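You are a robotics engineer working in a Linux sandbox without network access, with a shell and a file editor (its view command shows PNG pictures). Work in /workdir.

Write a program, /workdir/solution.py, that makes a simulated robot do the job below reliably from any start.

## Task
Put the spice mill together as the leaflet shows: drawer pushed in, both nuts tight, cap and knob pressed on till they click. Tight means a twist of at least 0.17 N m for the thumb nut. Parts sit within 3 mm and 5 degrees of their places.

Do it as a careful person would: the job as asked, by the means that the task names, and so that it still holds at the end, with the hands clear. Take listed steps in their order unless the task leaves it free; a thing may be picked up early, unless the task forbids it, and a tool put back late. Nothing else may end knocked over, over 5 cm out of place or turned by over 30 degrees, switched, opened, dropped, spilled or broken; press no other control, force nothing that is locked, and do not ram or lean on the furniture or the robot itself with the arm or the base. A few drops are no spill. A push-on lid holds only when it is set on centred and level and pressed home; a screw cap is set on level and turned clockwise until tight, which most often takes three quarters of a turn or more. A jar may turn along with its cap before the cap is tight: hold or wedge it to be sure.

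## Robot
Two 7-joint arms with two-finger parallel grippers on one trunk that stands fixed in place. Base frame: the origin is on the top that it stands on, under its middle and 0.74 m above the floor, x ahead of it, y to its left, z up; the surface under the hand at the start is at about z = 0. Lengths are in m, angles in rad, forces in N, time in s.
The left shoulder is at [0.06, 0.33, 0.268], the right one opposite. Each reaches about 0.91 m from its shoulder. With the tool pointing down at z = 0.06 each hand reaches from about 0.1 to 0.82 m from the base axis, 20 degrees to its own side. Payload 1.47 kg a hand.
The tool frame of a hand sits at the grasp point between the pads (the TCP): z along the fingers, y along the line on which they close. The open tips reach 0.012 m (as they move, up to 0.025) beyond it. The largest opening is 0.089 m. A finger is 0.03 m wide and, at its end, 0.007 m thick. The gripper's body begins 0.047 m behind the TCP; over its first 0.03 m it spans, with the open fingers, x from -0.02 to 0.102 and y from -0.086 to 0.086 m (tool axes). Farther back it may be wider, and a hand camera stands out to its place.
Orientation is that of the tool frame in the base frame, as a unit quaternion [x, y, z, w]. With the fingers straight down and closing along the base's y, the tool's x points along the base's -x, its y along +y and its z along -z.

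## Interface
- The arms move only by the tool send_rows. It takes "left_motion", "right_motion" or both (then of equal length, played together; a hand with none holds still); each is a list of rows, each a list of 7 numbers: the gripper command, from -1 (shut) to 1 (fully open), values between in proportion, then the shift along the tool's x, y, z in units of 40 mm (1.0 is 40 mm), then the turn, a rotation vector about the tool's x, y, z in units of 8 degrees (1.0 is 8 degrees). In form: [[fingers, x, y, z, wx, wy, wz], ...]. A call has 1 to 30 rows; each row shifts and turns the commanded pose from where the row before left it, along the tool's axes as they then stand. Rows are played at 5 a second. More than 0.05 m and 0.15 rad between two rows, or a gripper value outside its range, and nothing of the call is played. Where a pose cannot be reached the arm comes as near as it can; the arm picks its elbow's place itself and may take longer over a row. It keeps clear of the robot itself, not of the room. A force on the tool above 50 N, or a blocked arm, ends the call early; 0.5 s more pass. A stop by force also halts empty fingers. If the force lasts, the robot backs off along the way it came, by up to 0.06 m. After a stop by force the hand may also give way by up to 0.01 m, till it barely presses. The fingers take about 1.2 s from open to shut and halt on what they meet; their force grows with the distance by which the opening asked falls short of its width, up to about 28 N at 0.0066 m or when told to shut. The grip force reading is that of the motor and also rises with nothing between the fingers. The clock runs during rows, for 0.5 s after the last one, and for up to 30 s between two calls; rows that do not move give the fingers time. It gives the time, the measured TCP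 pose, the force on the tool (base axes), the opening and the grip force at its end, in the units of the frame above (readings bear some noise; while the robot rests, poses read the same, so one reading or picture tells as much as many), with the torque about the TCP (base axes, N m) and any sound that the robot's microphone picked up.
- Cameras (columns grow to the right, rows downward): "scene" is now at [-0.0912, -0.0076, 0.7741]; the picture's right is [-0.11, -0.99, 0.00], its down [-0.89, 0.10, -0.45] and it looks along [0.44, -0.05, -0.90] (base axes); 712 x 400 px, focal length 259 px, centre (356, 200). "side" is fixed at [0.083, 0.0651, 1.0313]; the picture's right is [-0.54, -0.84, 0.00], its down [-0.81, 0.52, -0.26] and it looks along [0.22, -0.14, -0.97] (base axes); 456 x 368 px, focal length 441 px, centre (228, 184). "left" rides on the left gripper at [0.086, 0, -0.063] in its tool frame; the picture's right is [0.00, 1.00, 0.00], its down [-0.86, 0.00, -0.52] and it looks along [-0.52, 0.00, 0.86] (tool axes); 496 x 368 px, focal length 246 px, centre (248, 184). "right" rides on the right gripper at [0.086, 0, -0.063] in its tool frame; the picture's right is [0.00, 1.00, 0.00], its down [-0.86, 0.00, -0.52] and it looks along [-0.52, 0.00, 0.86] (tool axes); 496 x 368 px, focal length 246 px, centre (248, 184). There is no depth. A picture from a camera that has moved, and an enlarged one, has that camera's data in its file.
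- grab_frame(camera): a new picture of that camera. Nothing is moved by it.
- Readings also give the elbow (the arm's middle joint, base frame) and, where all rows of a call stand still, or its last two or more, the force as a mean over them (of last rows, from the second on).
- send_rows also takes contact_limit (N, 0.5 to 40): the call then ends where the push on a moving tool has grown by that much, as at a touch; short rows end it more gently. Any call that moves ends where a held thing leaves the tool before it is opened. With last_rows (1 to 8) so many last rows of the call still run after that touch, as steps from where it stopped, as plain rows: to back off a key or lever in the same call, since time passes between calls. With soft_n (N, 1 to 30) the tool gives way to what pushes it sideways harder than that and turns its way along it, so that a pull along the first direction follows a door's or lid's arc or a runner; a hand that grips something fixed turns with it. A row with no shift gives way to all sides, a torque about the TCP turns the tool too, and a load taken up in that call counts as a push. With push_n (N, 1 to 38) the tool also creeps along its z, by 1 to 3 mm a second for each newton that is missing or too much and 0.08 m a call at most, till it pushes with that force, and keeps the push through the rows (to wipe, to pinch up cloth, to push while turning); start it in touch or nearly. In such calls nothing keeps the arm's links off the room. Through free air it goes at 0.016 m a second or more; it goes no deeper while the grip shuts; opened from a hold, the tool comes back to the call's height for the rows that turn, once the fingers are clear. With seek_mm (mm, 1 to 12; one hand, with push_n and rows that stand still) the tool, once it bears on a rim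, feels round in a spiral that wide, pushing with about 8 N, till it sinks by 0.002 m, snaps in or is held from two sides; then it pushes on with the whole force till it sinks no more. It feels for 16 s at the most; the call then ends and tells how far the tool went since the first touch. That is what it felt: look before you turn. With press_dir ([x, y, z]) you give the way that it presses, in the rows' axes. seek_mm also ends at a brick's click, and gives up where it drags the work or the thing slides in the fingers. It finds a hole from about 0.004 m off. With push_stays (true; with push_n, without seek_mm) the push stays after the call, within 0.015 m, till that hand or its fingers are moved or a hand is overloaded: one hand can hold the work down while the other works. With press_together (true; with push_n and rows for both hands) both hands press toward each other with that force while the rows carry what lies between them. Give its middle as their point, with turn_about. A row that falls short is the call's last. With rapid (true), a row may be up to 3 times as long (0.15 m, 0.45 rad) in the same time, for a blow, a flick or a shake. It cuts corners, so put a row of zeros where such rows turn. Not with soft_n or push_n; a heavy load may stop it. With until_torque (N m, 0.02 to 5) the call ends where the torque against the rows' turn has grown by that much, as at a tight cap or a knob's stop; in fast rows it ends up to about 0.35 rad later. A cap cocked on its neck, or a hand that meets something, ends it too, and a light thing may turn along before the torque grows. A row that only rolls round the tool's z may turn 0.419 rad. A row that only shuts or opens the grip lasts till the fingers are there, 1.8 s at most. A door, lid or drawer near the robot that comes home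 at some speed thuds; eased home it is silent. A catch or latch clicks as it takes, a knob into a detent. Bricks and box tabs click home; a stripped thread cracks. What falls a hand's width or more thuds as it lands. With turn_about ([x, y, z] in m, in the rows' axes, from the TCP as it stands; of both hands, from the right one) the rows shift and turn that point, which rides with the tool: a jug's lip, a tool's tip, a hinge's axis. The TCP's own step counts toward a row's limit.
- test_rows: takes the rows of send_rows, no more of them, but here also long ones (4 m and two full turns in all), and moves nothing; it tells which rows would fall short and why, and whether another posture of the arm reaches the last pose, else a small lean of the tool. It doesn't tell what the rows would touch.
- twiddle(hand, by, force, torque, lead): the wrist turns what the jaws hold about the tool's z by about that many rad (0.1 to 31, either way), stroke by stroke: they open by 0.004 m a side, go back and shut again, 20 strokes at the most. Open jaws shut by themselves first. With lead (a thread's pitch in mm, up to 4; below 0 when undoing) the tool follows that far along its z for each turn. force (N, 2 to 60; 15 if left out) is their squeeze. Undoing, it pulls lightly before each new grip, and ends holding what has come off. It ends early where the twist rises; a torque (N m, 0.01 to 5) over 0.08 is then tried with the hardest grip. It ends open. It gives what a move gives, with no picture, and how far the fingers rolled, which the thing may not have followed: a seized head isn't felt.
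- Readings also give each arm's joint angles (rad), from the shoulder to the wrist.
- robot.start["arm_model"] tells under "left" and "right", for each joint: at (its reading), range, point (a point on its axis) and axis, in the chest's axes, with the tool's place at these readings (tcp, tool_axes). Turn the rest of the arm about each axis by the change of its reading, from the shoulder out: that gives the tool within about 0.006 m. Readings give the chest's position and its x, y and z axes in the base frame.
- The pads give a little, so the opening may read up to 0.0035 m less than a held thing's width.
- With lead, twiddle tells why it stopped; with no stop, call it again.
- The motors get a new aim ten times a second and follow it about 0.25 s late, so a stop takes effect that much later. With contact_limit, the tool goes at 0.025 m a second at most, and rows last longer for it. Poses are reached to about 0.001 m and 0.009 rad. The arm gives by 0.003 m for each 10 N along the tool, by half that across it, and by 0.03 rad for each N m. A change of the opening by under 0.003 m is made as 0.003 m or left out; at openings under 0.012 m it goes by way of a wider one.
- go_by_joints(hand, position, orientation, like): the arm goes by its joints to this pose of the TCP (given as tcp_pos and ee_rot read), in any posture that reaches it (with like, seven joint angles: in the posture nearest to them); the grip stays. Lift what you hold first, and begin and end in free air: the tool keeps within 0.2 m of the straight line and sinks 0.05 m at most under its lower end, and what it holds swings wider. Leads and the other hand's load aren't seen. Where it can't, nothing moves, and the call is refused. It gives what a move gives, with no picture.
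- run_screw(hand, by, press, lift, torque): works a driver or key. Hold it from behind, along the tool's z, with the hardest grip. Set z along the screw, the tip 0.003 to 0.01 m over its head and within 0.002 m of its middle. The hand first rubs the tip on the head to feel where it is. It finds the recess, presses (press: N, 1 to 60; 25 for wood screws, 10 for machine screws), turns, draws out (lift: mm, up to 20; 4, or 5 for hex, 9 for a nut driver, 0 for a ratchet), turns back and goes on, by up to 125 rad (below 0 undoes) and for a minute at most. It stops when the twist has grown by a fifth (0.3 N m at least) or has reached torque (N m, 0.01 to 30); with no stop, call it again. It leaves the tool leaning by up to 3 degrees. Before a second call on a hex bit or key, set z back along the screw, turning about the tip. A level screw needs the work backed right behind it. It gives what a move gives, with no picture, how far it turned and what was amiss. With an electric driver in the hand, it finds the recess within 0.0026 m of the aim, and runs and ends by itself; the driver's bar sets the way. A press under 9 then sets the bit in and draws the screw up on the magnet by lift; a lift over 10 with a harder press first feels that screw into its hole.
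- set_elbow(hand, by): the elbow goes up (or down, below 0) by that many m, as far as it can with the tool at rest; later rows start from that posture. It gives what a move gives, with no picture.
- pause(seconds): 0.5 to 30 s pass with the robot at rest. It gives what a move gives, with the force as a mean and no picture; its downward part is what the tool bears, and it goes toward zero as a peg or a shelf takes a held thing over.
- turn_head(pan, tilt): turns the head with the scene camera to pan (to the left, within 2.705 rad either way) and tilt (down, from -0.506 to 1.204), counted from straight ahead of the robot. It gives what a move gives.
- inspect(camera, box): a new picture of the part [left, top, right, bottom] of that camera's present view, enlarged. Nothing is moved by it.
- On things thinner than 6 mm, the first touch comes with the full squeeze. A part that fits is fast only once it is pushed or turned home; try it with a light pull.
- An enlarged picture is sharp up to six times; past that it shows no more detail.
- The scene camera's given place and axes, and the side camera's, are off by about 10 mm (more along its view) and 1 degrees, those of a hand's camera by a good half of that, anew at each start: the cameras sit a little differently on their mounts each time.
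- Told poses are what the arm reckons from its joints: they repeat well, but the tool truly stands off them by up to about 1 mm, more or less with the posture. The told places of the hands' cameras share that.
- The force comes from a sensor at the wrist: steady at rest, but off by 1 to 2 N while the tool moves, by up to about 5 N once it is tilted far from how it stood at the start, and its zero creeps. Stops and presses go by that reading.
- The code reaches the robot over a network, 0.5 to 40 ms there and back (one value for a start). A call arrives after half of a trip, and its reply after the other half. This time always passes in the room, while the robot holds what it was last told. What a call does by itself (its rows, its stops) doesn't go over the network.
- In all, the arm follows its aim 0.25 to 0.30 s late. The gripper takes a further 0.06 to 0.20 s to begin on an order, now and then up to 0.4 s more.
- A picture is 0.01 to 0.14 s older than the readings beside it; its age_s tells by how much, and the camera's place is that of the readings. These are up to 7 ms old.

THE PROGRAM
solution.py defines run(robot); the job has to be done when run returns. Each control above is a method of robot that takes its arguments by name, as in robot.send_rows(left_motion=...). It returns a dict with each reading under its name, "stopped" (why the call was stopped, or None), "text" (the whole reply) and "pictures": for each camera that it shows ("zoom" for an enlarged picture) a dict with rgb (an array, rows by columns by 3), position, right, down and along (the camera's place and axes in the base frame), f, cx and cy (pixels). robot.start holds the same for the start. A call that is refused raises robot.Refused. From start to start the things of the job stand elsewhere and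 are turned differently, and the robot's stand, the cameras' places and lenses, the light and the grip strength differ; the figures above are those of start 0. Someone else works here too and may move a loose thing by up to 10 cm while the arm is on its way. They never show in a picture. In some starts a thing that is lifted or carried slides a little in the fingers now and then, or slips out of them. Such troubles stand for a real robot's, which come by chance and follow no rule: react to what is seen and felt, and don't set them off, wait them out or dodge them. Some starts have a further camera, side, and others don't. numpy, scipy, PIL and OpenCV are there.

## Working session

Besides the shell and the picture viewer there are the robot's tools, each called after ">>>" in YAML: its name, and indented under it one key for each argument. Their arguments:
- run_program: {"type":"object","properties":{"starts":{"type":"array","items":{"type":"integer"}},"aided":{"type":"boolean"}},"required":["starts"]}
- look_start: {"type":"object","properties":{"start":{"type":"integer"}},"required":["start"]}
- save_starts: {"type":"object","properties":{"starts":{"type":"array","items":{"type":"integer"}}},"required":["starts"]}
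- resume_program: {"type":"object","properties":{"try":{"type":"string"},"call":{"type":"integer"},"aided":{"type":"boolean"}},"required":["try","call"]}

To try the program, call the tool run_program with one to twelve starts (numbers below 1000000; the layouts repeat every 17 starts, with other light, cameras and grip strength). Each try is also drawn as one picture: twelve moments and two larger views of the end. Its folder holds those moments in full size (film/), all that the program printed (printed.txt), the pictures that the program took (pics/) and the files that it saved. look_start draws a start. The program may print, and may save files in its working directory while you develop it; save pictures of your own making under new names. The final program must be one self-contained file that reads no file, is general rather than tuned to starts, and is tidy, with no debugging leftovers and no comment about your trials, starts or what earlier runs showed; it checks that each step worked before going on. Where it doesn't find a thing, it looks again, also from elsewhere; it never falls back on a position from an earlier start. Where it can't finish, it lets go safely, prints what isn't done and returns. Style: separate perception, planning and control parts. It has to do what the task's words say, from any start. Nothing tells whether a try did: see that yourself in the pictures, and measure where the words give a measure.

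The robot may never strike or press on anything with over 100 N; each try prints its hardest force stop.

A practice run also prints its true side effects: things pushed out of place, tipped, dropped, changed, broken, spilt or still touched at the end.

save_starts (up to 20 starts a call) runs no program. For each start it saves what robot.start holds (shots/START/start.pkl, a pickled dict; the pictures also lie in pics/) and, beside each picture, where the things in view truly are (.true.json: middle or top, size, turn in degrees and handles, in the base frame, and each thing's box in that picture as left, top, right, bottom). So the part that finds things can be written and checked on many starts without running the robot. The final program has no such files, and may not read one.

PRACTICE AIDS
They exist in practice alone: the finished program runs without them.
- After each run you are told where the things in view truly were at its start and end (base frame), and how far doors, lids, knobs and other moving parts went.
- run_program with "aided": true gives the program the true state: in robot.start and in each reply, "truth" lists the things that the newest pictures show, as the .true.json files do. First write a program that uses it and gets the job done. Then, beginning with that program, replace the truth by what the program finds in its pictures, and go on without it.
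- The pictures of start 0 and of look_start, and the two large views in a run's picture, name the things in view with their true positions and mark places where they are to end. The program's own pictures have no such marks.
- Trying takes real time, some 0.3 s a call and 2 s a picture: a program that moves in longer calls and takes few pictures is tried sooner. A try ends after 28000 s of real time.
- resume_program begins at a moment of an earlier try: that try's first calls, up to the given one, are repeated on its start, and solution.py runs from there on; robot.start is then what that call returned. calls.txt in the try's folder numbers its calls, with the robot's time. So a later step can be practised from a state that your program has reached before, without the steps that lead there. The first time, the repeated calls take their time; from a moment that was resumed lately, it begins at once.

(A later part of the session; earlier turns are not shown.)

```bash
cd /workdir && cat src/e_survey.py; cat src/c_views.py
```

```text
# ======================================================================================
# Perception: the cameras' places, and the things of the job
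# ======================================================================================
SEARCH_ORDER = [HOPPER, DRAWER, RING, CRANK, SPINDLE, WHEEL, NUT, CAP, KNOB]
FIXED = [1e-6] * 6
PADS = 17 * MM * EZ  # about where the pads bear, in the tool's frame


def calibrate_on_fingers(camera, sightings):
    """Correct a hand's camera by pairs of its fingers and a view of them. Returns how well they then agree."""
    before, tries = dict(vars(camera)), []
    for fingers, view in [*sightings, (None, None)]:
        vars(camera).update(before)
        if fingers:
            aim_camera(view, [fingers], [])
        adjust([(f, [v], FIXED, 0.05 * MM) for f, v in sightings], [], 2 * MM if fingers else 6 * MM, [camera])
        tries.append((np.mean([agreement(f, [v], [], 0.25 * MM)[0] for f, v in sightings]), dict(vars(camera))))
        if tries[-1][0] > 0.8:
            break
    share, state = max(tries, key=lambda entry: entry[0])
    vars(camera).update(state)
    return share


def find_level(kind, views, others, spots=None, turns=None):
    """The best fit of a thing that stands level, or None."""
    spots = likely_spots(kind, views, others, 3) if spots is None else spots
    found = find(kind, spots, turns_of(kind, 0) if turns is None else turns, views, others, 4)
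    return found[0][1] if found and agreement(found[0][1], views, others, kind.radius / 40)[0] > 0.3 else None


def find_surroundings(board, views, others):
    """The rest on the board, and the leaflet, which faces the robot from behind the board."""
    rest = find_level(REST, views, others, board.pose(np.array([(-160, 60, 20), (160, -60, 20)]) * MM))
    spots = likely_spots(LEAFLET, views, others, 2, (board.pose.p[0], 0.8), (-0.35, 0.35))
    facing = np.array([turn(yaw * DEG * EZ) for yaw in range(-120, -59, 10)])
    return rest, find_level(LEAFLET, views, others, spots, facing)


def face_case(case, views, others):
    """Turn the fitted case round if its front is on the other side."""
    case.pose = max((case.pose.turned(angle * EZ) for angle in (0, np.pi)),
                    key=lambda pose: merit(Thing.of(case.kind, pose), views, others))


def part_turns(kind, thorough):
    return turns_of(kind, np.pi / 2 if kind is WHEEL else np.pi if kind.is_round or thorough else 0.4)


def find_part(kind, views, others, thorough=False, barred=()):
    """The best fit of a loose part anywhere on the table, or None."""
    spots = [spot for spot in likely_spots(kind, views, others, 12 if thorough else 5)
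             if all(norm((spot - other.pose(kind.lump))[:2]) > kind.radius for other in barred if other.kind is kind)]
    found = find(kind, spots, part_turns(kind, thorough), views, others, 12 if thorough else 6)
    if not found:
        return None
    settle(found[0][1], views, others)
    return found[0][1]


def unevenness(view, face):
    """How much the middle of a flat round face, which lies in the xy plane of a pose, stands out from its rim."""
    ring = np.array([heading(angle) for angle in np.arange(16) * np.pi / 8])
    middle, rim = (view.read(view.tones, face(np.vstack([ring * radius * MM for radius in radii])))[0].sum(1)
                   for radii in ((1, 2, 3), (5.5, 6.5)))
    return float(np.sqrt(np.mean((middle / np.median(rim) - 1) ** 2)))


def face_cap(cap, views, others):
    """Turn the fitted cap end for end if its hole is at the other end."""
    vote = 0.0
    for view, (height, sense) in itertools.product(views, ((0, -1), (16 * MM, 1))):
        face = cap.pose * Pose(height * EZ)
        frontal = sense * unit(view.pose.p - face.p) @ face.R[:, 2]
        if frontal > 0.15 and view.shows(face.p[None], others)[0]:
            vote += sense * frontal * np.clip(np.log(unevenness(view, face) / 0.07 + 1e-3), -1, 1)
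    if vote > 0:
        cap.pose = cap.pose.turned(np.pi * cap.pose.R[:, 0], cap.middle)


def doubt_about(thing, point, shifts, angles):
    """The covariance of a pose that is in doubt by shifts, and by turns about a point."""
    lever = np.eye(6)
    lever[:3, 3:] = cross(np.eye(3), thing.pose.p - point).T
    return lever @ np.diag(np.square(np.r_[shifts, angles])) @ lever.T


def jog(thing, views, others, doubt, shake):
    """Mend a poor fit, whose edges may have caught on their neighbours, by fits from poses scattered about it."""
    random, share = np.random.default_rng(0), agreement(thing, views, others)[0]
    for step in random.multivariate_normal(np.zeros(6), doubt, 30):
        if share > 0.68:
            break
        trial = Thing.of(thing.kind, thing.pose.stepped(step))
        adjust([(trial, views, doubt, shake)], others, 3 * MM)
        if (found := agreement(trial, views, others)[0]) > share + 2 * MM / thing.mesh.radius:
            thing.pose, share = trial.pose, found
    return share


def fitted_by_colour(thing, views, others):
    """A thing like the given one, fitted after a search about it in which its colours count too."""
    clues = clues_about(thing.corners, 15 * MM, max(0.5 * MM, thing.kind.radius / 42), views, others, 1)
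    doubt = np.repeat([3 * MM, 0.08], 3)
    rival = Thing.of(thing.kind, climb([(thing, clues)], thing.middle, doubt, 9, 600) * thing.pose)
    adjust([(rival, views, doubt, 0.5 * MM)], others, 2 * MM)
    return rival


def refit_part(thing, views, others):
    """Fit a loose part anew to close views of its spot, also as it would lie otherwise. Returns the agreement."""
    kind = thing.kind
    adjust([(thing, views, np.repeat([4 * MM, 0.2], 3), 0.5 * MM)], others, 4 * MM)
    share = agreement(thing, views, others)[0]
    is_perched = share > 0.5 and thing.middle[2] > BOARD_TOP + CASE_TOP
    if not is_perched:
        jog(thing, views, others, doubt_about(thing, thing.middle, [2.5 * MM] * 3, [0.05] * 3), 0.5 * MM)
        rivals = [(merit(rival, views, others), rival) for rival in (thing, fitted_by_colour(thing, views, others))]
        if kind.is_round or share < 0.6:
            rivals += find(kind, [thing.pose(kind.lump)], part_turns(kind, share < 0.35), views, others, 4)
        thing.pose = max(rivals, key=lambda entry: entry[0])[1].pose
        share = agreement(thing, views, others)[0]
        settle(thing, views, others)
        sunk = np.percentile(ground(thing.cloud, others, 3 * MM) - thing.cloud[:, 2], 99)
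        thing.pose = thing.pose.raised(max(0, sunk))
    if kind is CAP:
        face_cap(thing, views, others)
    return max(share, agreement(thing, views, others)[0])


def slid_poses(thing, tool, view, others, count):
    """Poses to which a held part may have slid and swung between the pads, those that a view bears out best."""
    clues = clues_about(thing.corners, 20 * MM, 0.5 * MM, [view], others, 1)
    slides = np.arange(-12, 13, 1.5) * MM
    steps = np.array(list(itertools.product(slides, slides, np.arange(-6, 7) * 0.05)))
    turns = Rotation.from_rotvec(steps[:, 2:] * tool.R[:, 1]).as_matrix()
    pads = tool(PADS) + steps[:, :2] @ tool.R.T[::2]
    lumps = pads + turns @ (thing.pose(thing.kind.lump) - tool(PADS))
    scores = sum((clue.score(thing.kind, turns @ thing.pose.R, lumps[:, None], clue.sketch(thing, 120))[:, 0]
                  for clue in clues), np.zeros(len(steps)))
    for _ in range(count):
        best = scores.argmax()
        scores[(abs(steps - steps[best]) < [2 * MM, 2 * MM, 0.07]).all(1)] = -np.inf
        yield Pose(pads[best], turns[best]) * Pose(-tool(PADS)) * thing.pose


def refit_load(thing, tool, view, others):
    """Fit a held part: as it was gripped, as it has sunk between the pads, or swung there. Returns the agreement."""
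    sight = np.r_[thing.middle - view.pose.p, 0, 0, 0] * 0.3 * MM / thing.mesh.radius
    tremor = doubt_about(thing, thing.middle, [0.2 * MM] * 3, [0.15 * MM / thing.mesh.radius] * 3)
    shake = np.outer(sight, sight) + tremor
    down = unit(tool.R[2, 1] * tool.R[:, 1] - EZ)

    def doubt(pose, shift, angle):
        axes, sinking = block_diag(tool.R, tool.R), np.r_[1.5 * MM * down, 0, 0, 0]
        in_tool = doubt_about(Thing(thing.mesh, tool.inverse() * pose), PADS, [shift, 0.6 * MM, shift], [angle] * 3)
        return axes @ in_tool @ axes.T + np.outer(sinking, sinking)

    def fitted(pose, shift, angle, handicap):
        trial = Thing.of(thing.kind, pose)
        adjust([(trial, [view], doubt(pose, shift, angle), shake)], others, 3 * MM)
        return agreement(trial, [view], others, 0.3 * MM)[0] - handicap, trial.pose

    sunk = [thing.pose.shifted(by * MM * down) for by in (2.5, 5, 7.5, 10)]
    swung = [thing.pose.turned(by * DEG * tool.R[:, 1], tool(PADS)) for by in (-15, -10, -5, 5, 10, 15)]
    tries = [fitted(thing.pose, 0.6 * MM, 0.02, 0)] + [fitted(pose, 0.6 * MM, 0.02, 0.05) for pose in sunk]
    tries += [fitted(pose, 0.6 * MM, 0.03, 2.5 * MM / thing.mesh.radius) for pose in swung]
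    if max(share for share, _ in tries) < 0.45:
        slid = slid_poses(thing, tool, view, others, 6)
        tries += [fitted(pose, 1.2 * MM, 0.04, 0.15) for pose in [thing.pose, *slid]]
    thing.pose = max(tries, key=lambda entry: entry[0])[1]
    return jog(thing, [view], others, doubt(thing.pose, 2 * MM, 0.05), shake)


def refit_drawer(drawer, case, views, others):
    """Fit the drawer as it may lie in the case: at any depth, and level or with its front sunk over the sill."""
    guesses = [Thing.of(DRAWER, case.pose * Pose(SEATS[0].place - out * MM * EY).turned(sunk * DEG * EX, SILL))
               for out in range(0, 60, 3) for sunk in (0, 5, 10) if sunk < out / 3 + 1]
    guesses = sorted(guesses, key=lambda guess: -agreement(guess, views, others, 2 * MM)[0])[:6]
    for guess in guesses:
        doubt = doubt_about(guess, case.pose(SILL), [2 * MM] * 3, [0.04] * 3)
        adjust([(guess, views, doubt, 0.15 * MM)], others, 5 * MM)
    drawer.pose = max(guesses, key=lambda guess: agreement(guess, views, others)[0]).pose


def refit_mill(mill, views, others):
    """Fit the whole mill: as it stood, or as it has been shoved. Returns the agreement."""
    tries = []
    for shift, angle in ((0.8 * MM, 0.004), (4 * MM, 0.04)):
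        trial = Thing.of(mill.kind, mill.pose)
        adjust([(trial, views, level_doubt(shift, angle), 0.3 * MM)], others, 2.5 * shift)
        tries.append((agreement(trial, views, others)[0] - 0.13 * len(tries), trial.pose))
    share, mill.pose = max(tries, key=lambda entry: entry[0])
    return share


def steady(view, landmark, others):
    """Take out of one view what its camera is off by just there, so that it shows a landmark where that is."""
    view.told, view.camera = view.pose, Camera(0.7 * MM, 0.002)
    adjust([(landmark, [view], FIXED, 0.05 * MM)], others, 2 * MM, [view.camera])
# ======================================================================================
# Perception: pictures, and fitting shapes to their edges
# ======================================================================================
class Camera:
    """What is known of one camera: how it sits off its told place, and its colour cast."""

    def __init__(self, shift, lean):
        self.doubt = np.repeat([shift, lean], 3)
        self.forget()

    def forget(self):
        self.correction, self.expected, self.covariance = np.zeros(6), np.zeros(6), np.diag(self.doubt ** 2)
        self.cast = np.ones(3, np.float32)


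class View:
    """A picture with its camera, and the parts of the robot that may stand in it."""

    def __init__(self, camera, told, focal, centre, rgb, body):
        self.camera, self.told, self.focal, self.centre = camera, told, focal, centre
        self.rgb, self.body = rgb, body

    @classmethod
    def of(cls, camera, tiles, body):
        """One view from rows of enlarged pictures that adjoin."""
        rgb, first = np.vstack([np.hstack([tile["rgb"] for tile in row]) for row in tiles]), tiles[0][0]
        told = Pose(first["position"], orthonormal(np.array([first[k] for k in ("right", "down", "along")]).T))
        return cls(camera, told, float(first["f"]), np.array([first["cx"], first["cy"]]) - 0.5, rgb, body)

    @property
    def pose(self):
        return self.told * Pose().stepped(self.camera.correction)

    def project(self, points):
        seen = self.pose.local(points)
        return seen[..., :2] / np.maximum(seen[..., 2:], 1e-3) * self.focal + self.centre

    def contains(self, pixels, border=0):
        size = np.array(self.rgb.shape[1::-1])
        return ((pixels >= border) & (pixels <= size - 1 - border)).all(-1)

    def pixel_at(self, point):
        return max(self.pose.local(point)[2], 0.02) / self.focal

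    def around(self, points, margin, pixel):
        """The part of this view that shows the points, with pixels no finer than asked; or None."""
        corners = self.project((np.reshape(points, (-1, 1, 3)) + CUBE * margin * 0.7).reshape(-1, 3))
        size = np.array(self.rgb.shape[1::-1])
        low, high = (np.clip(c, 0, size).astype(int) for c in (corners.min(0), corners.max(0)))
        scale = min(1.0, self.pixel_at(np.reshape(points, (-1, 3)).mean(0)) / pixel)
        if (high - low).min() * scale < 12:
            return None
        rgb = self.rgb[low[1]:high[1], low[0]:high[0]].astype(np.float32)
        rgb = cv2.resize(rgb, None, fx=scale, fy=scale, interpolation=cv2.INTER_AREA)
        return View(self.camera, self.told, self.focal * scale, (self.centre - low + 0.5) * scale - 0.5, rgb, self.body)

    def tones(self):
        """The picture in a scale that makes edges alike in light and shade."""
        return cv2.GaussianBlur(np.sqrt(self.rgb.astype(np.float32) / 255), (0, 0), 0.8)

    def edges(self):
        """The strength of the edge at each pixel, and the direction across it."""
        gx, gy = (cv2.Sobel(self.tones, -1, *order, scale=1 / 8) for order in ((1, 0), (0, 1)))
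        xx, xy, yy = dots(gx, gx), dots(gx, gy), dots(gy, gy)
        return np.clip((np.sqrt(xx + yy) - 0.006) / 0.02, 0, 1), np.arctan2(2 * xy, xx - yy) / 2

    def near_edge(self):
        return cv2.dilate((self.edges()[0] > 0.5).astype(np.uint8), np.ones((5, 5)))

    def read(self, layer, points):
        """What a layer of the picture's size holds at the points, and which of them are in the picture."""
        pixels = np.rint(self.project(points)).astype(int)
        inside = self.contains(pixels)
        return layer[pixels[:, 1] * inside, pixels[:, 0] * inside].astype(np.float32), inside

    def meets(self, points, things):
        return met_behind(self.pose.p, points, [*things, *self.body])

    def shows(self, points, things):
        return self.contains(self.project(points), 3) & (self.meets(points, things)[0] > -1.5 * MM)

    def nearest_edges(self, points, tangents, reach):
        """Offsets in pixels to the edges next to the points, their strength, and pixels per metre of shift."""
        pixels, pose = self.project(points), self.pose
        along = self.project(points + 0.01 * tangents) - pixels
        along /= np.linalg.norm(along, axis=1, keepdims=True) + 1e-12
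        across = along[:, ::-1] * [-1, 1]
        steps = np.arange(-reach - 2, reach + 3)
        line = pixels[:, None] + across[:, None] * steps[:, None]
        profile = sum(cv2.remap(self.tones, (line + along[:, None] * aside).astype(np.float32), None,
                                cv2.INTER_LINEAR, borderMode=cv2.BORDER_REPLICATE) for aside in (-1.5, 0, 1.5)) / 3
        slope = np.linalg.norm(profile[:, 2:] - profile[:, :-2], axis=2) / 2
        peaks = (slope[:, 1:-1] >= slope[:, :-2]) & (slope[:, 1:-1] > slope[:, 2:])
        merit = peaks * np.minimum(slope[:, 1:-1], 0.04) * np.exp(-0.5 * (steps[2:-2] / (0.6 * reach)) ** 2)
        best, rows = merit.argmax(1), np.arange(len(points))
        a, b, c = (slope[rows, best + k] for k in range(3))
        offsets = steps[2:-2][best] + np.clip(0.5 * (a - c) / np.minimum(a - 2 * b + c, -1e-9), -0.5, 0.5)
        strength = np.clip((b - 0.005) / 0.015, 0, 1) * (merit.max(1) > 0)
        seen = pose.local(points)
        rates = np.c_[across, -dots(across, seen[:, :2]) / seen[:, 2]] * self.focal / seen[:, 2:]
        return offsets, strength, rates @ pose.R.T


def edge_evidence(view, thing, others, reach):
    """The thing's edges that a view shows: places, lengths, and what nearest_edges tells of them."""
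    points, tangents, lengths = thing.mesh.outline(thing.pose.local(view.pose.p), thing.mesh.samples)
    points, tangents = thing.pose(points), tangents @ thing.pose.R.T
    shown = view.shows(points, others)
    if not shown.any():
        return None
    return points[shown], lengths[shown], *view.nearest_edges(points[shown], tangents[shown], reach)


def edge_equations(view, thing, others, reach, shake):
    """Normal equations for the step of the thing's pose that brings its edges onto those in the view."""
    evidence = edge_evidence(view, thing, others, reach)
    if evidence is None:
        return np.zeros((6, 6)), np.zeros(6)
    points, lengths, offsets, strength, rates = evidence
    spread = max(0.35 * reach, 0.2 * MM / view.pixel_at(thing.middle))
    weights = strength * lengths / (6 * MM) / (1 + (offsets / spread) ** 2) ** 2 / spread ** 2
    jacobian = np.c_[rates, cross(points - thing.pose.p, rates)]
    H, b = jacobian.T @ (jacobian * weights[:, None]), jacobian.T @ (weights * offsets)
    shake = shake if np.ndim(shake) else np.diag(np.repeat([shake, 2 * shake], 3) ** 2)
    softened = np.linalg.inv(np.eye(6) + H @ shake)
    return softened @ H, softened @ b


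def stages(doubt):
    """Pixel sizes and reaches that close in on edges which are off by up to the doubt."""
    pixels = [p * MM for p in (4, 2, 1, 0.5) if p * MM < doubt / 2]
    return [(pixel, (5, 4, 3)) for pixel in pixels] + [(0.25 * MM, (4, 3, 3, 2))]


def adjust(sightings, others, doubt, cameras=()):
    """Move things, and the given cameras on their mounts, till the edges agree with the views.

    A sighting is a thing, its views, the doubts of its pose (six numbers or a covariance) and how far
    the cameras may shake against it. Returns the covariance of the first thing's pose.
    """
    expected = [thing.pose for thing, *_ in sightings]
    doubts = [sighting[2] for sighting in sightings] + [camera.covariance for camera in cameras]
    prior = block_diag(*(np.linalg.inv(d if np.ndim(d) == 2 else np.diag(np.square(d))) for d in doubts))
    slots = np.eye(len(prior)).reshape(-1, 6, len(prior))
    for pixel, reaches in stages(doubt):
        crops = [[view.around(thing.corners, 10 * pixel + 2 * MM, pixel) for view in views]
                 for thing, views, *_ in sightings]
        for reach in reaches:
            moved = [pose.step_to(thing.pose) for pose, (thing, *_) in zip(expected, sightings)]
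            H, b = prior.copy(), -prior @ np.concatenate(moved + [c.correction - c.expected for c in cameras])
            for k, (thing, _, _, shake) in enumerate(sightings):
                for view in filter(None, crops[k]):
                    h, g = edge_equations(view, thing, [t for t in others if t is not thing], reach, shake)
                    slot = slots[k]
                    if view.camera in cameras:
                        R, arm = view.pose.R, thing.pose.p - view.pose.p
                        carried = np.block([[R, cross(R.T, arm).T], [np.zeros((3, 3)), R]])
                        slot = slot - carried @ slots[len(sightings) + cameras.index(view.camera)]
                    H, b = H + slot.T @ h @ slot, b + slot.T @ g
            steps = np.linalg.solve(H, b).reshape(-1, 6)
            for (thing, *_), step in zip(sightings, steps):
                thing.pose = thing.pose.stepped(step)
            for camera, step in zip(cameras, steps[len(sightings):]):
                camera.correction = camera.correction + step
    covariances = slots @ np.linalg.inv(H) @ slots.transpose(0, 2, 1)
    for camera, covariance in zip(cameras, covariances[len(sightings):]):
        camera.expected, camera.covariance = camera.correction, covariance
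    return covariances[0]


def agreement(thing, views, others, pixel=0.5 * MM):
    """The share of the thing's visible edges that the views bear out, and the length of these edges."""
    found = total = 0.0
    for view in filter(None, (v.around(thing.corners, 6 * MM, pixel) for v in views)):
        evidence = edge_evidence(view, thing, [t for t in others if t is not thing], 3)
        if evidence:
            _, lengths, offsets, strength, _ = evidence
            found += lengths @ (strength * np.exp(-0.5 * (offsets / 1.2) ** 2))
            total += lengths.sum()
    return found / max(total, 1e-9), total
```

```bash
cd /workdir && cat dev/dd.py; cat dev/build.py; ls dev; ls runs/053_start53/pics | head -40; ls runs/053_start53 | head -40
```

```text
"""load the current sources with the dump helpers"""
import glob,os,pickle,sys,time
os.environ["OPENBLAS_NUM_THREADS"]="1"
for f in sorted(glob.glob('/workdir/src/*.py')): exec(compile(open(f).read(),f,'exec'))
_h=open('/workdir/dev/hooks.py').read()
_K={'mill drawer':DRAWER,'cone spindle':SPINDLE,'burr ring':RING,'mill hopper':HOPPER,'thumb nut':NUT,'setting wheel':WHEEL,'mill crank':CRANK,'spindle cap':CAP,'crank knob':KNOB,'spice mill case':CASE,'spice mill board':CUTTING_BOARD,'spice mill leaflet':LEAFLET}
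exec(_h[_h.index('def _pack'):_h.index('def _show')])
np.set_printoptions(precision=1,suppress=True,linewidth=200)
def load(p): return _unpack(pickle.load(open(p,'rb')))
def draw(v,things,gamma=.7):
    im=(255*np.clip(v.rgb.astype(np.float32)/255.,0,1)**gamma).astype(np.uint8).copy()
    for t in things:
        P=t.pose(t.mesh.outline(t.pose.local(v.pose.p),t.mesh.samples)[0])
        for p in np.clip(v.project(P),-9999,9999): cv2.circle(im,(int(p[0]*16),int(p[1]*16)),12,(255,0,255),-1,cv2.LINE_AA,4)
    return im
def sheet(ims,name,cols=4,w=400):
    ims=[cv2.resize(i,(w,int(w*368/496)),interpolation=cv2.INTER_AREA) for i in ims]
    while len(ims)%cols: ims.append(ims[0]*0)
    cv2.imwrite(name,np.vstack([np.hstack(ims[i:i+cols]) for i in range(0,len(ims),cols)])[:,:,::-1])
"""build.py [final] [key=value ...] [+extra.py]"""
import glob,sys
src='\n\n\n'.join('\n'.join(l for l in open(f).read().rstrip('\n').split('\n') if not l.endswith('# DEV')) for f in sorted(glob.glob('/workdir/src/*.py')))+'\n'
if 'final' not in sys.argv:
    src='import os\nos.environ["OPENBLAS_NUM_THREADS"]="1"\n'+src+'CONFIG='+repr(dict(a.split('=',1) for a in sys.argv[1:] if '=' in a))+'\n'+open('/workdir/dev/hooks.py').read()+''.join(open('/workdir/dev/'+a[1:]).read() for a in sys.argv if a[0]=='+')
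compile(src,'solution.py','exec'); open('/workdir/solution.py','w').write(src); print(src.count('\n'),'lines')
L
a.txt
b.txt
base0.py
base1.py
boot
boot.pkl
boot.py
build.py
col.pkl
col.py
colS.pkl
common.py
corr.pkl
corr_007_start0.pkl
corr_007_start17.pkl
dd.py
dims.py
e1.py
e10.py
e11.py
e2.py
e3.py
e4.py
e5.py
e6.py
e7.py
e8.py
e9.py
ed.py
exp1.py
exp2.py
exp3.py
exp4.py
exp5.py
exp6.py
exp7.py
exp8.py
exp9.py
fitcase.py
fitdims.py
fitfing.py
fitparts.py
hand0.py
hooks.py
loads.py
maps.py
mk.sh
mont.py
nocap.py
p.prof
par.sh
parts.py
plan.py
probe3.py
st.py
surv.py
t.py
t2.py
vis.py
why.py
000_left.json
000_left.png
000_right.json
000_right.png
000_scene.json
000_scene.png
000_side.json
000_side.png
011_zoom.json
011_zoom.png
012_zoom.json
012_zoom.png
013_zoom.json
013_zoom.png
014_zoom.json
014_zoom.png
015_zoom.json
015_zoom.png
016_zoom.json
016_zoom.png
022_zoom.json
022_zoom.png
023_zoom.json
023_zoom.png
024_zoom.json
024_zoom.png
025_zoom.json
025_zoom.png
034_zoom.json
034_zoom.png
035_zoom.json
035_zoom.png
036_zoom.json
036_zoom.png
037_zoom.json
037_zoom.png
044_zoom.json
044_zoom.png
045_zoom.json
045_zoom.png
calls.txt
d0033_route.pkl
d0036_route.pkl
d0078_route.pkl
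d0081_route.pkl
d0140_route.pkl
d0144_route.pkl
d0204_route.pkl
d0207_route.pkl
d0265_route.pkl
d0269_route.pkl
d0329_route.pkl
d0333_route.pkl
film
film.png
log.txt
pics
printed.txt
solution.py
state0000.pkl
```

```bash
cd /workdir && cat dev/surv.py; cat dev/hooks.py; cat src/o_control.py
```

```text
from boot import *
def run(l,pic=False):
    t0=time.time(); cams,V,T,things=booted(l); wide=[v for v in V if v.tag in('head','survey')]; txt=f'{l:2d}'
    for kind in SEARCH_ORDER[:7]+SEARCH_ORDER[6:]:
        t1=time.time(); th=find_part(kind,wide,things)
        if not th: txt+=f' {kind.name[-4:]}:NONE'; continue
        e=judge(th,T); a=agreement(th,wide,things)[0]; bad=e[0]>3.5 or e[1]>8 or e[2]>4
        txt+=f' {kind.name[-4:]}:'+'/'.join(map(str,th.merit))+f',{a*100:.0f}'+(f'[BAD {e[0]:.0f} {e[1]:.0f} {e[2]:.0f}]' if bad else '')+(f'({time.time()-t1:.0f}s)' if time.time()-t1>4 else ''); things.append(th)
    print(txt,round(time.time()-t0),flush=True)
    pickle.dump([(t.kind.name,t.pose.p,t.pose.R) for t in things[3:]],open(f'boot/s{l}.pkl','wb'))
    if pic: sheet([draw(wide[0],things[3:])[:,450:1700],*[draw(v,things[3:]) for v in wide[1:]]],'/workdir/pics/m.png',2,1000)
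if __name__=='__main__':
    for l in map(int,sys.argv[1:]): run(l,len(sys.argv)==2)
import builtins, pickle, time as _time, os as _os, traceback as _tb
_log=open("log.txt","w"); _S={'t':0,'n':0,'truth':{},'job':None,'k':0}
np.set_printoptions(precision=1,suppress=True,linewidth=200); cv2.setNumThreads(1)
def log(*a): builtins.print(f"[{_S['n']} {_S['t']:.0f}]",*a,file=_log,flush=True)
def print(*a):
    import sys
    builtins.print(*a); log('PRINT',*a); e=sys.exc_info()[1]
    if e and not isinstance(e,Setback): log('BUG',_tb.format_exc()); builtins.print('BUG')
_K={'mill drawer':DRAWER,'cone spindle':SPINDLE,'burr ring':RING,'mill hopper':HOPPER,'thumb nut':NUT,'setting wheel':WHEEL,'mill crank':CRANK,'spindle cap':CAP,'crank knob':KNOB,'spice mill case':CASE,'spice mill board':CUTTING_BOARD,'spice mill leaflet':LEAFLET}
def _err(th):
    c=[t for t in _S['truth'].get(th.kind.name,[])]
    if not c: return ''
    t=min(c,key=lambda t:norm(th.middle-t['centre']))
    return f"E{(th.middle-t['centre'])*1000}"+(f" tilt {th.pose.tilt/DEG:.1f}/{t['tilt']}" if th.pose.tilt>.004 or t['tilt'] else '')+(f" yaw {t['yaw']}" if th.kind is SPINDLE else '' if th.kind.is_round else f" dyaw {wrap(th.pose.yaw-t['yaw']*DEG,np.pi if th.kind in(HOPPER,CUTTING_BOARD) else 2*np.pi)/DEG:.1f}")
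def _draw(v,things,name):
    im=(255*np.clip(v.rgb.astype(np.float32)/255.,0,1)**.7).astype(np.uint8).copy()
    for t in things:
        P=t.pose(t.mesh.outline(t.pose.local(v.pose.p),t.mesh.samples)[0])
        if len(P): 
            for p in np.clip(v.project(P[v.meets(P,[o for o in things if o is not t])[0]>-.0015]),-9999,9999): cv2.circle(im,(int(p[0]*16),int(p[1]*16)),12,(255,0,255),-1,cv2.LINE_AA,4)
    _S['k']+=1; cv2.imwrite(f"v{_S['n']:04d}_{_S['k']%10}_{name.replace(' ','')}.jpg",im[:,:,::-1])
def _wrap(owner,name,after):
    f=owner[name] if isinstance(owner,dict) else getattr(owner,name)
    def g(*a,**k):
        t0=_time.process_time(); r=f(*a,**k); after(r,_time.process_time()-t0,*a,**k); return r
    owner.__setitem__(name,g) if isinstance(owner,dict) else setattr(owner,name,g)
def _call(r,dt,rig,control,**k):
    _S['n']+=1; _S['t']=r.get('time',_S['t']); new={}
    for t in r.get('truth') or []:
        if t['name'] in _K: new.setdefault(_K[t['name']].name,[]).append(t)
    _S['truth'].update(new)
    if _S.get('verbose') and control=='send_rows':
        h=rig.hands['left' if 'left_motion' in k else 'right']; log('      rows',len(k[h.side+'_motion']),h.pose.p*1000,'F',h.force,'M',np.round(h.torque,2).tolist(),f'q7 {h.joints[6]:.2f}')
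    if control=='test_rows' and 'fall short' in r['text']: log('  TEST',len(*k.values()),r['text'][:300].replace('\n',' '))
    if r.get('heard'): log('  HEARD',r['heard'])
    if r.get('stopped') and 'force on the tool changed' not in r['stopped']: log('  STOP',r['stopped'][:150])
_wrap(Rig,'call',_call)
G=globals(); TRIES=int(CONFIG.get('tries',TRIES))
def _dump(name,*obj): pickle.dump(_pack(obj),open(f"d{_S['n']:04d}_{name}.pkl",'wb'))
def _pack(o):
    if isinstance(o,Kind): return ('K',o.name)
    if isinstance(o,Pose): return ('P',o.p,o.R)
    if isinstance(o,Thing): return ('T',o.kind.name if o.kind and o.kind.name in _KN else (o.mesh.points,o.mesh.faces,o.mesh.materials),o.pose.p,o.pose.R)
    if isinstance(o,View): return ('V',vars(o.camera).copy(),_pack(o.told),o.focal,o.centre,cv2.imencode('.png',o.rgb)[1],_pack(o.body[:1]))
    if isinstance(o,(list,tuple)): return ['L']+[_pack(x) for x in o]
    return o
_KN={k.name:k for k in [*_K.values(),REST]}
def _unpack(o):
    if isinstance(o,list): return [_unpack(x) for x in o[1:]]
    if isinstance(o,tuple):
        if o[0]=='K': return _KN[o[1]]
        if o[0]=='P': return Pose(*o[1:])
        if o[0]=='T': return Thing.of(_KN[o[1]],Pose(*o[2:])) if isinstance(o[1],str) else Thing(Mesh(o[1]),Pose(*o[2:]))
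        if o[0]=='V': c=Camera(0,0); vars(c).update(o[1]); return View(c,_unpack(o[2]),o[3],o[4],cv2.imdecode(o[5],1),_unpack(o[6]))
    return o
def _show(tag,th,views,others,r,dt,extra=''):
    log(f'  {tag} {th.kind.name} {r:.2f} at {th.middle*1000}',_err(th),extra,f'{dt:.1f}s')
    for v in views: _draw(v,[th],tag+th.kind.name)
_wrap(G,'calibrate_on_fingers',lambda r,dt,cam,s:(log(f'  fingers {r:.2f}',cam.correction*1000,f'{dt:.1f}s'),[_draw(v,[f],'fingers') for f,v in s]))
_rp=refit_part
def refit_part(th,views,others):
    t0=_time.process_time(); _dump('part',th,views,others); r=_rp(th,views,others); _show('examine',th,views,others,r,_time.process_time()-t0,f'merit {merit(th,views,others):.0f}'); return r
_rl=refit_load
def refit_load(th,tool,view,others):
    t0=_time.process_time(); _dump('load',th,tool,view,others); b=tool.inverse()*th.pose; m=b(th.mesh.middle); r=_rl(th,tool,view,others); a=tool.inverse()*th.pose
    _show('load',th,[view],others,r,_time.process_time()-t0,f'moved {(a(th.mesh.middle)-m)*1000} {b.step_to(a)[3:]/DEG}'); return r
_rm=refit_mill
def refit_mill(m,views,others):
    t0=_time.process_time(); _dump('mill',m,views,others); b=m.pose; r=_rm(m,views,others); e=_err(Thing.of(CASE,m.pose))
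    log(f'  mill {r:.2f} moved',b.step_to(m.pose)[[0,1,5]]*[1000,1000,1/DEG],e,f'{_time.process_time()-t0:.1f}s')
    for v in views: _draw(v,[m],'mill')
    return r
_wrap(G,'find_part',lambda r,dt,kind,views,others,*a:log('  find',kind.name,*((f'{agreement(r,views,others)[0]:.2f} at',r.middle*1000,_err(r)) if r else ['NONE']),f'{dt:.1f}s'))
_wrap(Hand,'look',lambda r,dt,*a:_S.setdefault('views',[]).append(r) or _S['views'].__delitem__(slice(0,-2)))
_wrap(G,'unevenness',lambda r,dt,v,f:log(f'    uneven {r:.3f} frontal {unit(v.pose.p-f.p)@f.R[:,2]:.2f}'))
_cf=Lookout.confirm
def _confirm(self,hand,th):
    m=th.middle
    try: _cf(self,hand,th)
    finally: v=_S['views'][-1:]; a=agreement(th,v,self.scene.things); _show('confirm',th,v,[],a[0],0,f'len {a[1]*1000:.0f} moved {(th.middle-m)*1000}')
Lookout.confirm=_confirm
def _im(r,dt,self,*parts):
    for th in parts: log(f'  inspect {th.kind.name} {r:.2f} case-frame',self.scene.case.pose.local(th.pose.p)*1000,_err(th))
    for v in _S['views']: _draw(v,parts,'inspect')
_wrap(Lookout,'inspect_mill',_im)
def _st(s): return f"{s.side[0]} t{180-s.tool.tilt/DEG:.0f} az{s.tool.yaw/DEG:.0f} o{(s.opening or 0)*1000:.0f} {s.tool.p*1000}"+(f' roll{s.roll:.1f}' if hasattr(s,'roll') else '')
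def _tr(tag): return lambda r,dt,self,th,*a:log(' ',tag,th.kind.name,f'w{r.grasp.width*1000:.0f} take({_st(r.take)}) leave({_st(r.leave)}) c{r.cost:.1f}' if r else None,f'{dt:.1f}s')
_wrap(Planner,'at_a_pinch',lambda r,dt,self,plan:log('  plan',f'{"mount" if r.mounts else "shift"} w{r.grasp.width*1000 if r.grasp else 0:.0f} take({_st(r.take)}) leave({_st(r.leave)}) c{r.cost:.1f}' if r else None,f'{dt:.1f}s'))
for _n in('screwing','pinching','gripping','turning_case'): _wrap(Planner,_n,(lambda n:lambda r,dt,*a,**k:log(' ',n,r and _st(r),f'{dt:.1f}s'))(_n))
def _go(r,dt,self,hand,stance):
    if not r: log('  NOROUTE',hand.side,np.round(hand.joints,2).tolist(),'->',np.round(stance.joints,2).tolist(),_st(stance)); _dump('route',hand.side,hand.joints,stance.joints,stance.start,self.scene.things[3:],hand.load)
    elif np.abs(hand.joints-stance.joints).max()>float(CONFIG.get('drift',.3)): log('  DRIFT',np.round(hand.joints,2).tolist(),'wanted',np.round(stance.joints,2).tolist(),_st(stance))
_wrap(Mover,'go',_go)
_fe=Hand.feel
def _feel(self,target,*a,**k):
    f0=self.force; r=_fe(self,target,*a,**k)
    if r or norm(self.pose.p-target.p)>.001: log('    feel',a,'touch' if r else 'free','off',(self.pose.p-target.p)*1000,'dF',self.force-f0)
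    return r
Hand.feel=_feel
_wrap(Hand,'set_opening',lambda r,dt,h,o:o==0 and log(f'    shut {h.opening*1000:.1f}',*[t['yaw'] for t in _S['truth'].get('spindle',[]) if h.opening<.011]))
_wrap(Hand,'roll',lambda r,dt,h,a,*x,**k:(k or x) and log(f'    roll {a:.2f} Mz {h.torque[2]:.3f} F',h.force,f'z {h.pose.p[2]*1000:.1f} q7 {h.joints[6]:.2f}',*[t['yaw'] for t in _S['truth'].get('thumb nut',[]) if norm((t['centre']-h.pose.p)[:2])<.01]))
_at=Job.attempt
def _attempt(self,name,*a):
    if _S.get('skip'):
        if name!=_S['skip']: return True
        _S['skip']=None
    sc=self.scene; log('STEP',name,f'cpu {_time.process_time():.0f}')
    pickle.dump(dict(name=name,n=_S['n'],start={k:v for k,v in _S['start'].items() if k!='truth'},scene=_pack([sc.fixed[3:],sc.mill,sc.loose]),head=vars(self.rig.head),sounds=self.rig.sounds,busy=self.planner.busy,hands={s:(vars(h.camera),_pack(h.aim),h.asked) for s,h in self.rig.hands.items()}),open(f"state{_S['n']:04d}.pkl",'wb'))
    _S['verbose']='verbose' in CONFIG and any(v in name for v in CONFIG['verbose'].split(','))
    if name==CONFIG.get('stop'): raise SystemExit
    r=_at(self,name,*a)
    if name.startswith('look') and r:
        for t in sc.fixed[3:]+sc.mill: log('  ',t.kind.name,t.pose.p*1000,_err(t))
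    return r
Job.attempt=_attempt
def run(robot):
    start=robot.start; st=None
    if start['time']>0:
        st=pickle.load(open(CONFIG['resume'],'rb'))
        class Proxy:
            def __getattr__(s,n): return st['start'] if n=='start' else getattr(robot,n)
        _S.update(start=st['start'],n=st['n'],skip=st['name'],t=start['time']); job=Job(Proxy()); sc=job.scene
        f,sc.mill,sc.loose=_unpack(st['scene']); sc.fixed+=f; vars(job.rig.head).update(st['head']); job.rig.sounds=st['sounds']; job.planner.busy=st['busy']; job.lookout.is_set_up=True
        for s,h in job.rig.hands.items(): c,a,h.asked=st['hands'][s]; vars(h.camera).update(c); h.aim=_unpack(a); h.read(start)
    else: _S['start']=start; job=Job(robot)
    try: (G[CONFIG['main']](job) if 'main' in CONFIG else job.run())
    except SystemExit: pass
    except Exception: log(_tb.format_exc()); raise
    log('END',f'cpu {_time.process_time():.0f}')
# ======================================================================================
# Control: the robot's hands and head
# ======================================================================================
class Setback(Exception):
    """Something went wrong that a new try may mend."""


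class NoWay(Setback):
    """An arm cannot get to where it is wanted."""


def plain(values):
    return [float(value) for value in values]


class Hand:
    """One arm. Its aim is the commanded pose of the tool; its load is a thing in the tool's frame."""

    def __init__(self, rig, side, chain, start):
        self.rig, self.side, self.chain, self.camera = rig, side, chain, Camera(0.005, 0.01)
        self.read(start)
        self.aim, self.asked, self.load, self.width = self.pose, WIDEST, None, 0.0
        self.stance = self.source = None
        self.lens = View.of(self.camera, [[start["pictures"][side]]], [])
        self.mount = self.pose.inverse() * self.lens.told

    def read(self, reply):
        if self.side + "_tcp_pos" in reply:
            position, quaternion, self.force, self.torque, self.joints, opening = (
                np.array(reply[f"{self.side}_{name}"], float)
                for name in ("tcp_pos", "ee_rot", "force", "moment", "joint angles", "opening"))
            self.pose, self.opening = Pose(position, Rotation.from_quat(quaternion).as_matrix()), float(opening)

    @property
    def held(self):
        return Thing.of(self.load.kind, self.pose * self.load.pose)

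    @property
    def grasp(self):
        return Grasp(self.load.pose.inverse(), self.width)

    @property
    def twist(self):
        return self.chain.twist(self.joints)

    def holds(self, width):
        """Whether the shut fingers stand as they would on something of this width."""
        return max(width - 5 * MM, 0.6 * MM) < self.opening < width + 3.5 * MM

    def finish(self, reply, goal):
        """Take note of how a move ended; returns why it was stopped, if it was."""
        stopped, off = reply["stopped"], self.pose.step_to(goal)
        fell_short = not stopped and (norm(off[:3]) > (8 + 0.6 * norm(self.force)) * MM or norm(off[3:]) > 0.12)
        self.aim = self.pose if stopped or fell_short else goal
        if self.load and self.opening < max(0.6 * self.width - 3 * MM, 0.6 * MM):
            lost, self.load = self.load, None
            raise Setback(f"the {lost.kind.name} slipped out of the fingers")
        if fell_short:
            raise Setback("the arm fell short")
        return stopped

    def motion(self, poses):
        """The rows that lead from the aim through the poses."""
        return {self.side + "_motion": [
            plain([2 * self.asked / WIDEST - 1, *a.local(b.p) / 0.04, *turn_vector(a.R.T @ b.R) / (8 * DEG)])
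            for a, b in zip([self.aim, *poses], poses)]}

    def can_follow(self, poses):
        return "fall short" not in self.rig.call("test_rows", **self.motion(poses))["text"]

    def play(self, poses, **options):
        """Send the tool through the poses, one row each."""
        for first in range(0, len(poses), 30):
            some = poses[first:first + 30]
            if stopped := self.finish(self.rig.call("send_rows", **self.motion(some), **options), some[-1]):
                return stopped
        return None

    def line(self, goal, step, angle=0.12):
        way = self.aim.step_to(goal)
        count = int(max(norm(way[:3]) / step, norm(way[3:]) / angle)) + 1
        return [self.aim.stepped(way * (k + 1) / count) for k in range(count)]

    def along(self, curve, step=42 * MM, angle=0.135):
        """Poses in even steps along a curve that is given as many poses."""
        curve = [self.aim, *curve]
        ways = [a.step_to(b) for a, b in zip(curve, curve[1:])]
        run = np.cumsum([0] + [max(norm(way[:3]) / step, norm(way[3:]) / angle, 1e-6) for way in ways])
        marks = np.interp(np.linspace(0, run[-1], int(run[-1]) + 2)[1:-1], run, np.arange(len(run)))
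        return [curve[int(mark)].stepped(ways[int(mark)] * (mark % 1)) for mark in marks] + curve[-1:]

    def goal_for(self, target):
        """The aim that brings the tool to the target, should it stand clearly off its aim now."""
        off = self.pose.step_to(self.aim)
        return target.stepped(off * np.repeat([norm(off[:3]) > 2 * MM, norm(off[3:]) > 0.02], 3))

    def follow(self, poses):
        if stopped := self.play(poses):
            raise Setback(stopped)

    def move(self, target, step=25 * MM):
        self.follow(self.line(self.goal_for(target), step))

    def nudge(self, by, step=25 * MM):
        self.follow(self.line(self.aim.shifted(by), step))

    def feel(self, target, limit=3.0, step=2 * MM):
        """Go toward the target till something is touched; tells whether it was."""
        return bool(self.play(self.line(self.goal_for(target), step), contact_limit=limit))

    def creep(self, target, step):
        """Go to the target, where nothing should be touched on the way."""
        if self.feel(target, 4, step) and norm(self.pose.p - target.p) > 4 * MM:
            raise Setback("the hand met something on its way")

    def roll(self, angle, step=0.4, **options):
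        """Turn the tool about its own axis."""
        count = int(abs(angle) / step) + 1
        return self.play([self.aim * level((0, 0, 0), angle * (k + 1) / count) for k in range(count)], **options)

    def swing(self, target, joints):
        reply = self.rig.call("go_by_joints", hand=self.side, position=plain(target.p),
                              orientation=plain(Rotation.from_matrix(target.R).as_quat()), like=plain(joints))
        if stopped := self.finish(reply, target):
            raise Setback(stopped)

    def anchor(self, joints):
        """Raise the elbow if it has sunk below that of the given joints, and tell the robot the aim afresh."""
        if self.chain.elbow(self.joints)[2] < self.chain.elbow(joints)[2] - 8 * MM:
            self.rig.call("set_elbow", hand=self.side, by=0.2)
        with contextlib.suppress(Setback):
            self.swing(self.aim, self.joints)

    def set_opening(self, opening):
        if opening != self.asked:
            self.asked, self.load = min(opening, WIDEST), None
            self.play([self.aim] * (3 if opening == 0 else 1))

    def look(self, points, margin):
        """An enlarged view of what lies about the points."""
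        self.rig.call("pause", seconds=0.5)
        self.lens.told = self.pose * self.mount
        pixels = self.lens.project((np.reshape(points, (-1, 1, 3)) + CUBE * margin * 0.7).reshape(-1, 3))
        size = np.array(self.lens.rgb.shape[1::-1])
        low, high = np.clip(pixels.min(0), 0, size), np.clip(pixels.max(0), 0, size)
        extent = size * np.clip(((high - low) / size).max(), 1 / 6, 1)
        corner = np.clip((low + high - extent) / 2, 0, size - extent)
        return self.rig.view(self.side, corner, extent)


class Rig:
    """The robot as a whole, and the sounds that it has heard."""

    def __init__(self, robot):
        start = robot.start
        chest = Pose(start["chest position"], orthonormal(np.array(start["chest axes"]).T))
        self.robot, self.sounds, self.head = robot, "", Camera(0.01, 0.017)
        self.hands = {side: Hand(self, side, Chain(start["arm_model"][side], chest), start) for side in SIDES}
        self.sizes = {name: np.array(picture["rgb"].shape[1::-1]) for name, picture in start["pictures"].items()}

    def call(self, control, **arguments):
        try:
            reply = getattr(self.robot, control)(**arguments)
        except self.robot.Refused as refusal:
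            raise Setback(str(refusal)) from None
        for hand in self.hands.values():
            hand.read(reply)
        self.sounds += str(reply.get("heard") or "")
        return reply

    def view(self, name, corner, extent, columns=1, rows=1):
        """What a camera sees, from enlarged pictures of the given extent that are laid side by side."""
        corner, extent = np.rint(corner).astype(int), np.floor(extent).astype(int)

        def tile(*place):
            box = np.clip(corner + extent * np.add(place, [[0], [1]]), 0, self.sizes[name])
            return self.call("inspect", camera=name, box=box.ravel().tolist())["pictures"]["zoom"]

        tiles, body = [[tile(column, row) for column in range(columns)] for row in range(rows)], []
        for side, hand in self.hands.items():
            body += [Thing(finger_mesh(hand.opening), hand.pose), *hand.chain.body(hand.joints)[:5]]
            if side != name:
                body += [empty_hand(hand.opening).body(hand.pose), *hand.chain.body(hand.joints)[5:]]
        return View.of(self.hands[name].camera if name in self.hands else self.head, tiles, body)

    def head_view(self, tilt):
        self.call("turn_head", pan=0.0, tilt=tilt)
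        size = self.sizes["scene"]
        return self.view("scene", size * [1 / 8, 1 / 4], size / 4, 3, 2)

    def wide_view(self, side):
        self.call("pause", seconds=0.5)
        return self.view(side, (0, 0), self.sizes[side] / 2, 2, 2)
```

```bash
cd /workdir && head -60 runs/053_start53/calls.txt; cat runs/053_start53/pics/022_zoom.json; cat src/l_room.py
```

```text
1 0.2 s test_rows
2 5.5 s send_rows
3 6.2 s go_by_joints
4 6.3 s test_rows
5 11.7 s send_rows
6 12.8 s set_elbow
7 13.5 s go_by_joints
8 14.7 s turn_head
9 14.7 s inspect
10 14.8 s inspect
11 14.8 s inspect
12 14.8 s inspect
13 14.8 s inspect
14 14.8 s inspect
15 14.9 s test_rows
16 17.2 s send_rows
17 18.0 s go_by_joints
18 19.0 s pause
19 19.0 s inspect
20 19.0 s inspect
21 19.0 s inspect
22 19.1 s inspect
23 19.1 s test_rows
24 21.6 s send_rows
25 22.4 s go_by_joints
26 22.4 s test_rows
27 24.9 s send_rows
28 25.6 s go_by_joints
29 26.6 s pause
30 26.7 s inspect
31 26.7 s inspect
32 26.7 s inspect
33 26.7 s inspect
34 29.1 s test_rows
35 32.2 s send_rows
36 33.0 s go_by_joints
37 34.2 s turn_head
38 34.2 s inspect
39 34.2 s inspect
40 34.3 s inspect
41 34.3 s inspect
42 34.3 s inspect
43 34.3 s inspect
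44 34.4 s test_rows
45 36.9 s send_rows
46 37.7 s go_by_joints
47 38.7 s pause
48 38.7 s inspect
49 38.7 s inspect
50 38.7 s inspect
51 38.7 s inspect
52 38.8 s test_rows
53 41.9 s send_rows
54 42.6 s go_by_joints
55 43.6 s pause
56 43.6 s inspect
57 43.6 s inspect
58 43.6 s inspect
59 43.7 s inspect
60 43.8 s test_rows
{"position": [0.4765, 0.1999, 0.4537], "right": [-0.0043, -1.0, 0.0], "down": [-0.9203, 0.004, 0.3911], "along": [-0.3911, 0.0017, -0.9203], "f": 491.8, "cx": 496.0, "cy": 368.0, "age_s": 0.074}# ======================================================================================
# Planning: room for the hand and the arm
# ======================================================================================
class Boxes:
    """A hand as boxes in the tool's frame: six for the fingers, then its body, and last what it holds."""

    def __init__(self, opening, load=None):
        half, tip = opening / 2 / MM, tip_reach(opening) / MM
        body = [((-16, 16), (s * half, s * (half + 24)), (-47, tip - 40)) for s in (-1, 1)]
        body += [((-20, 20), (-50 - 0.82 * half, 50 + 0.82 * half), (-110, -47)), ((-37, 37), (-50, 50), (-170, -70)),
                 ((20, 102), (-28, 28), (-100, -47)), ((-55, -20), (-35, 35), (-125, -85))]
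        if load is not None:
            body.append(np.c_[load.cloud.min(0), load.cloud.max(0)] / MM)
        self.ranges = np.sort(np.array(finger_boxes(opening) + body, float)) * MM
        middles, halves = self.ranges.mean(2), np.ptp(self.ranges, axis=2) / 2
        self.corners = middles[:, None] + CUBE * halves[:, None]
        self.middles, self.halves = (a.T[..., None].astype(np.float32) for a in (middles, halves))
        self.needs = np.where(np.arange(len(middles)) < 6, 1 * MM, 3 * MM).astype(np.float32)[:, None]
        low, high = self.corners.min((0, 1))[:, None], self.corners.max((0, 1))[:, None]
        self.middle, self.half = ((low + high) / 2).astype(np.float32), ((high - low) / 2 + 3 * MM).astype(np.float32)

    def gaps(self, tool, points, enough):
        """Which of the points may be nearer to the boxes than enough, and how far they are beyond what is needed."""
        points = (tool.R.T @ points.T - (tool.p @ tool.R)[:, None]).astype(np.float32)
        near = np.flatnonzero(np.logical_and.reduce(abs(points - self.middle) < self.half + enough))
        gaps = abs(points.take(near, 1)[:, None] - self.middles) - self.halves
        return near, (np.maximum(np.maximum(gaps[0], gaps[1]), gaps[2]) - self.needs).min(0)

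    def gap(self, tool, points, enough=8 * MM):
        return float(self.gaps(tool, points, enough)[1].min(initial=enough))

    def body(self, tool):
        """A thing that stands for the gripper's body."""
        return Thing(Mesh(*(block(*box / MM, ROBOT) for box in self.ranges[6:12])), tool)


@functools.lru_cache(256)
def empty_hand(opening):
    return Boxes(opening)


@functools.cache
def board_rim():
    """Points along the upper edge of the board."""
    corners = CUTTING_BOARD.mesh.corners[[1, 3, 7, 5, 1]]
    return np.vstack([np.linspace(a, b, int(norm(b - a) / (4 * MM))) for a, b in zip(corners, corners[1:])])


def shunned(chain, other):
    """What the robot keeps an arm out of: the pedestals, its own shoulder and, more widely, that of the other arm."""
    ball = [(120 * np.sin(angle).round(6), -120 * np.cos(angle)) for angle in np.linspace(0, np.pi, 11)]
    foot = Mesh(cylinder(83, 0, 23, ROBOT), cylinder(66, 0, 140, ROBOT, (19, 0, 0)))
    return [*(Thing(foot, Pose(arm.points[0] * [1, 1, 0])) for arm in (chain, other)),
            Thing(Mesh(cylinder(72, -80, 75, ROBOT)), Pose(chain.points[0])),
            Thing(Mesh(lathe(ball, ROBOT, sides=16)), Pose(other.points[0] * [0.55, 0.9, 0.98]))]


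class Room:
    """The things that a hand must keep clear of, as points sorted into cells."""
    CELL = 16 * MM
    BOUNDS = np.array([0.72, 0.66])  # how far ahead and aside the arms may go: walls may stand round the table

    def __init__(self, things):
        self.boards = [thing for thing in things if thing.kind is CUTTING_BOARD]
        self.points = np.vstack([thing.pose(board_rim()) if thing in self.boards else thing.cloud for thing in things])
        self.tree, self.out_of_reach = cKDTree(self.points), set()
        cells = np.floor(self.points / self.CELL).astype(int)
        _, firsts, self.cell_of = np.unique(cells @ [1, 1000, 1000000], return_index=True, return_inverse=True)
        self.cells = (cells[firsts] + 0.5) * self.CELL

    def for_hand(self, tool, boxes, enough=8 * MM):
        """The room that the hand has to spare; below zero it collides. The tips may go close to the ground."""
        corners = tool(boxes.corners)
        heights = (corners[..., 2] - ground(corners, self.boards)).min(1)
        if heights[:6].min() < 0.6 * MM or heights[6:].min() < 4 * MM or (abs(corners[..., :2]) > self.BOUNDS).any():
            return -1.0
        near, gaps = boxes.gaps(tool, self.cells, enough + 0.87 * self.CELL)
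        close = np.zeros(len(self.cells), bool)
        close[near[gaps < enough + 0.87 * self.CELL]] = True
        return min(heights[6:].min() - 4 * MM, boxes.gap(tool, self.points.compress(close[self.cell_of], 0), enough))

    def for_arm(self, chain, joints):
        """The room that the links from the elbow on have to spare."""
        balls = np.vstack([np.linspace(np.r_[start, radius], np.r_[end, radius], 6)
                           for start, end, radius in chain.limbs(joints)[3:]])
        gaps = np.minimum(self.tree.query(balls[:, :3], distance_upper_bound=0.1)[0], balls[:, 2] - BOARD_TOP)
        return (np.minimum(gaps, (self.BOUNDS - abs(balls[:, :2])).min(1)) - balls[:, 3]).min() - 5 * MM


def swept_gap(sweep, points):
    """The least gap between the points and a sweep, which is a list of tool poses with their boxes."""
    return min((boxes.gap(tool, points) for tool, boxes in sweep), default=np.inf)
```

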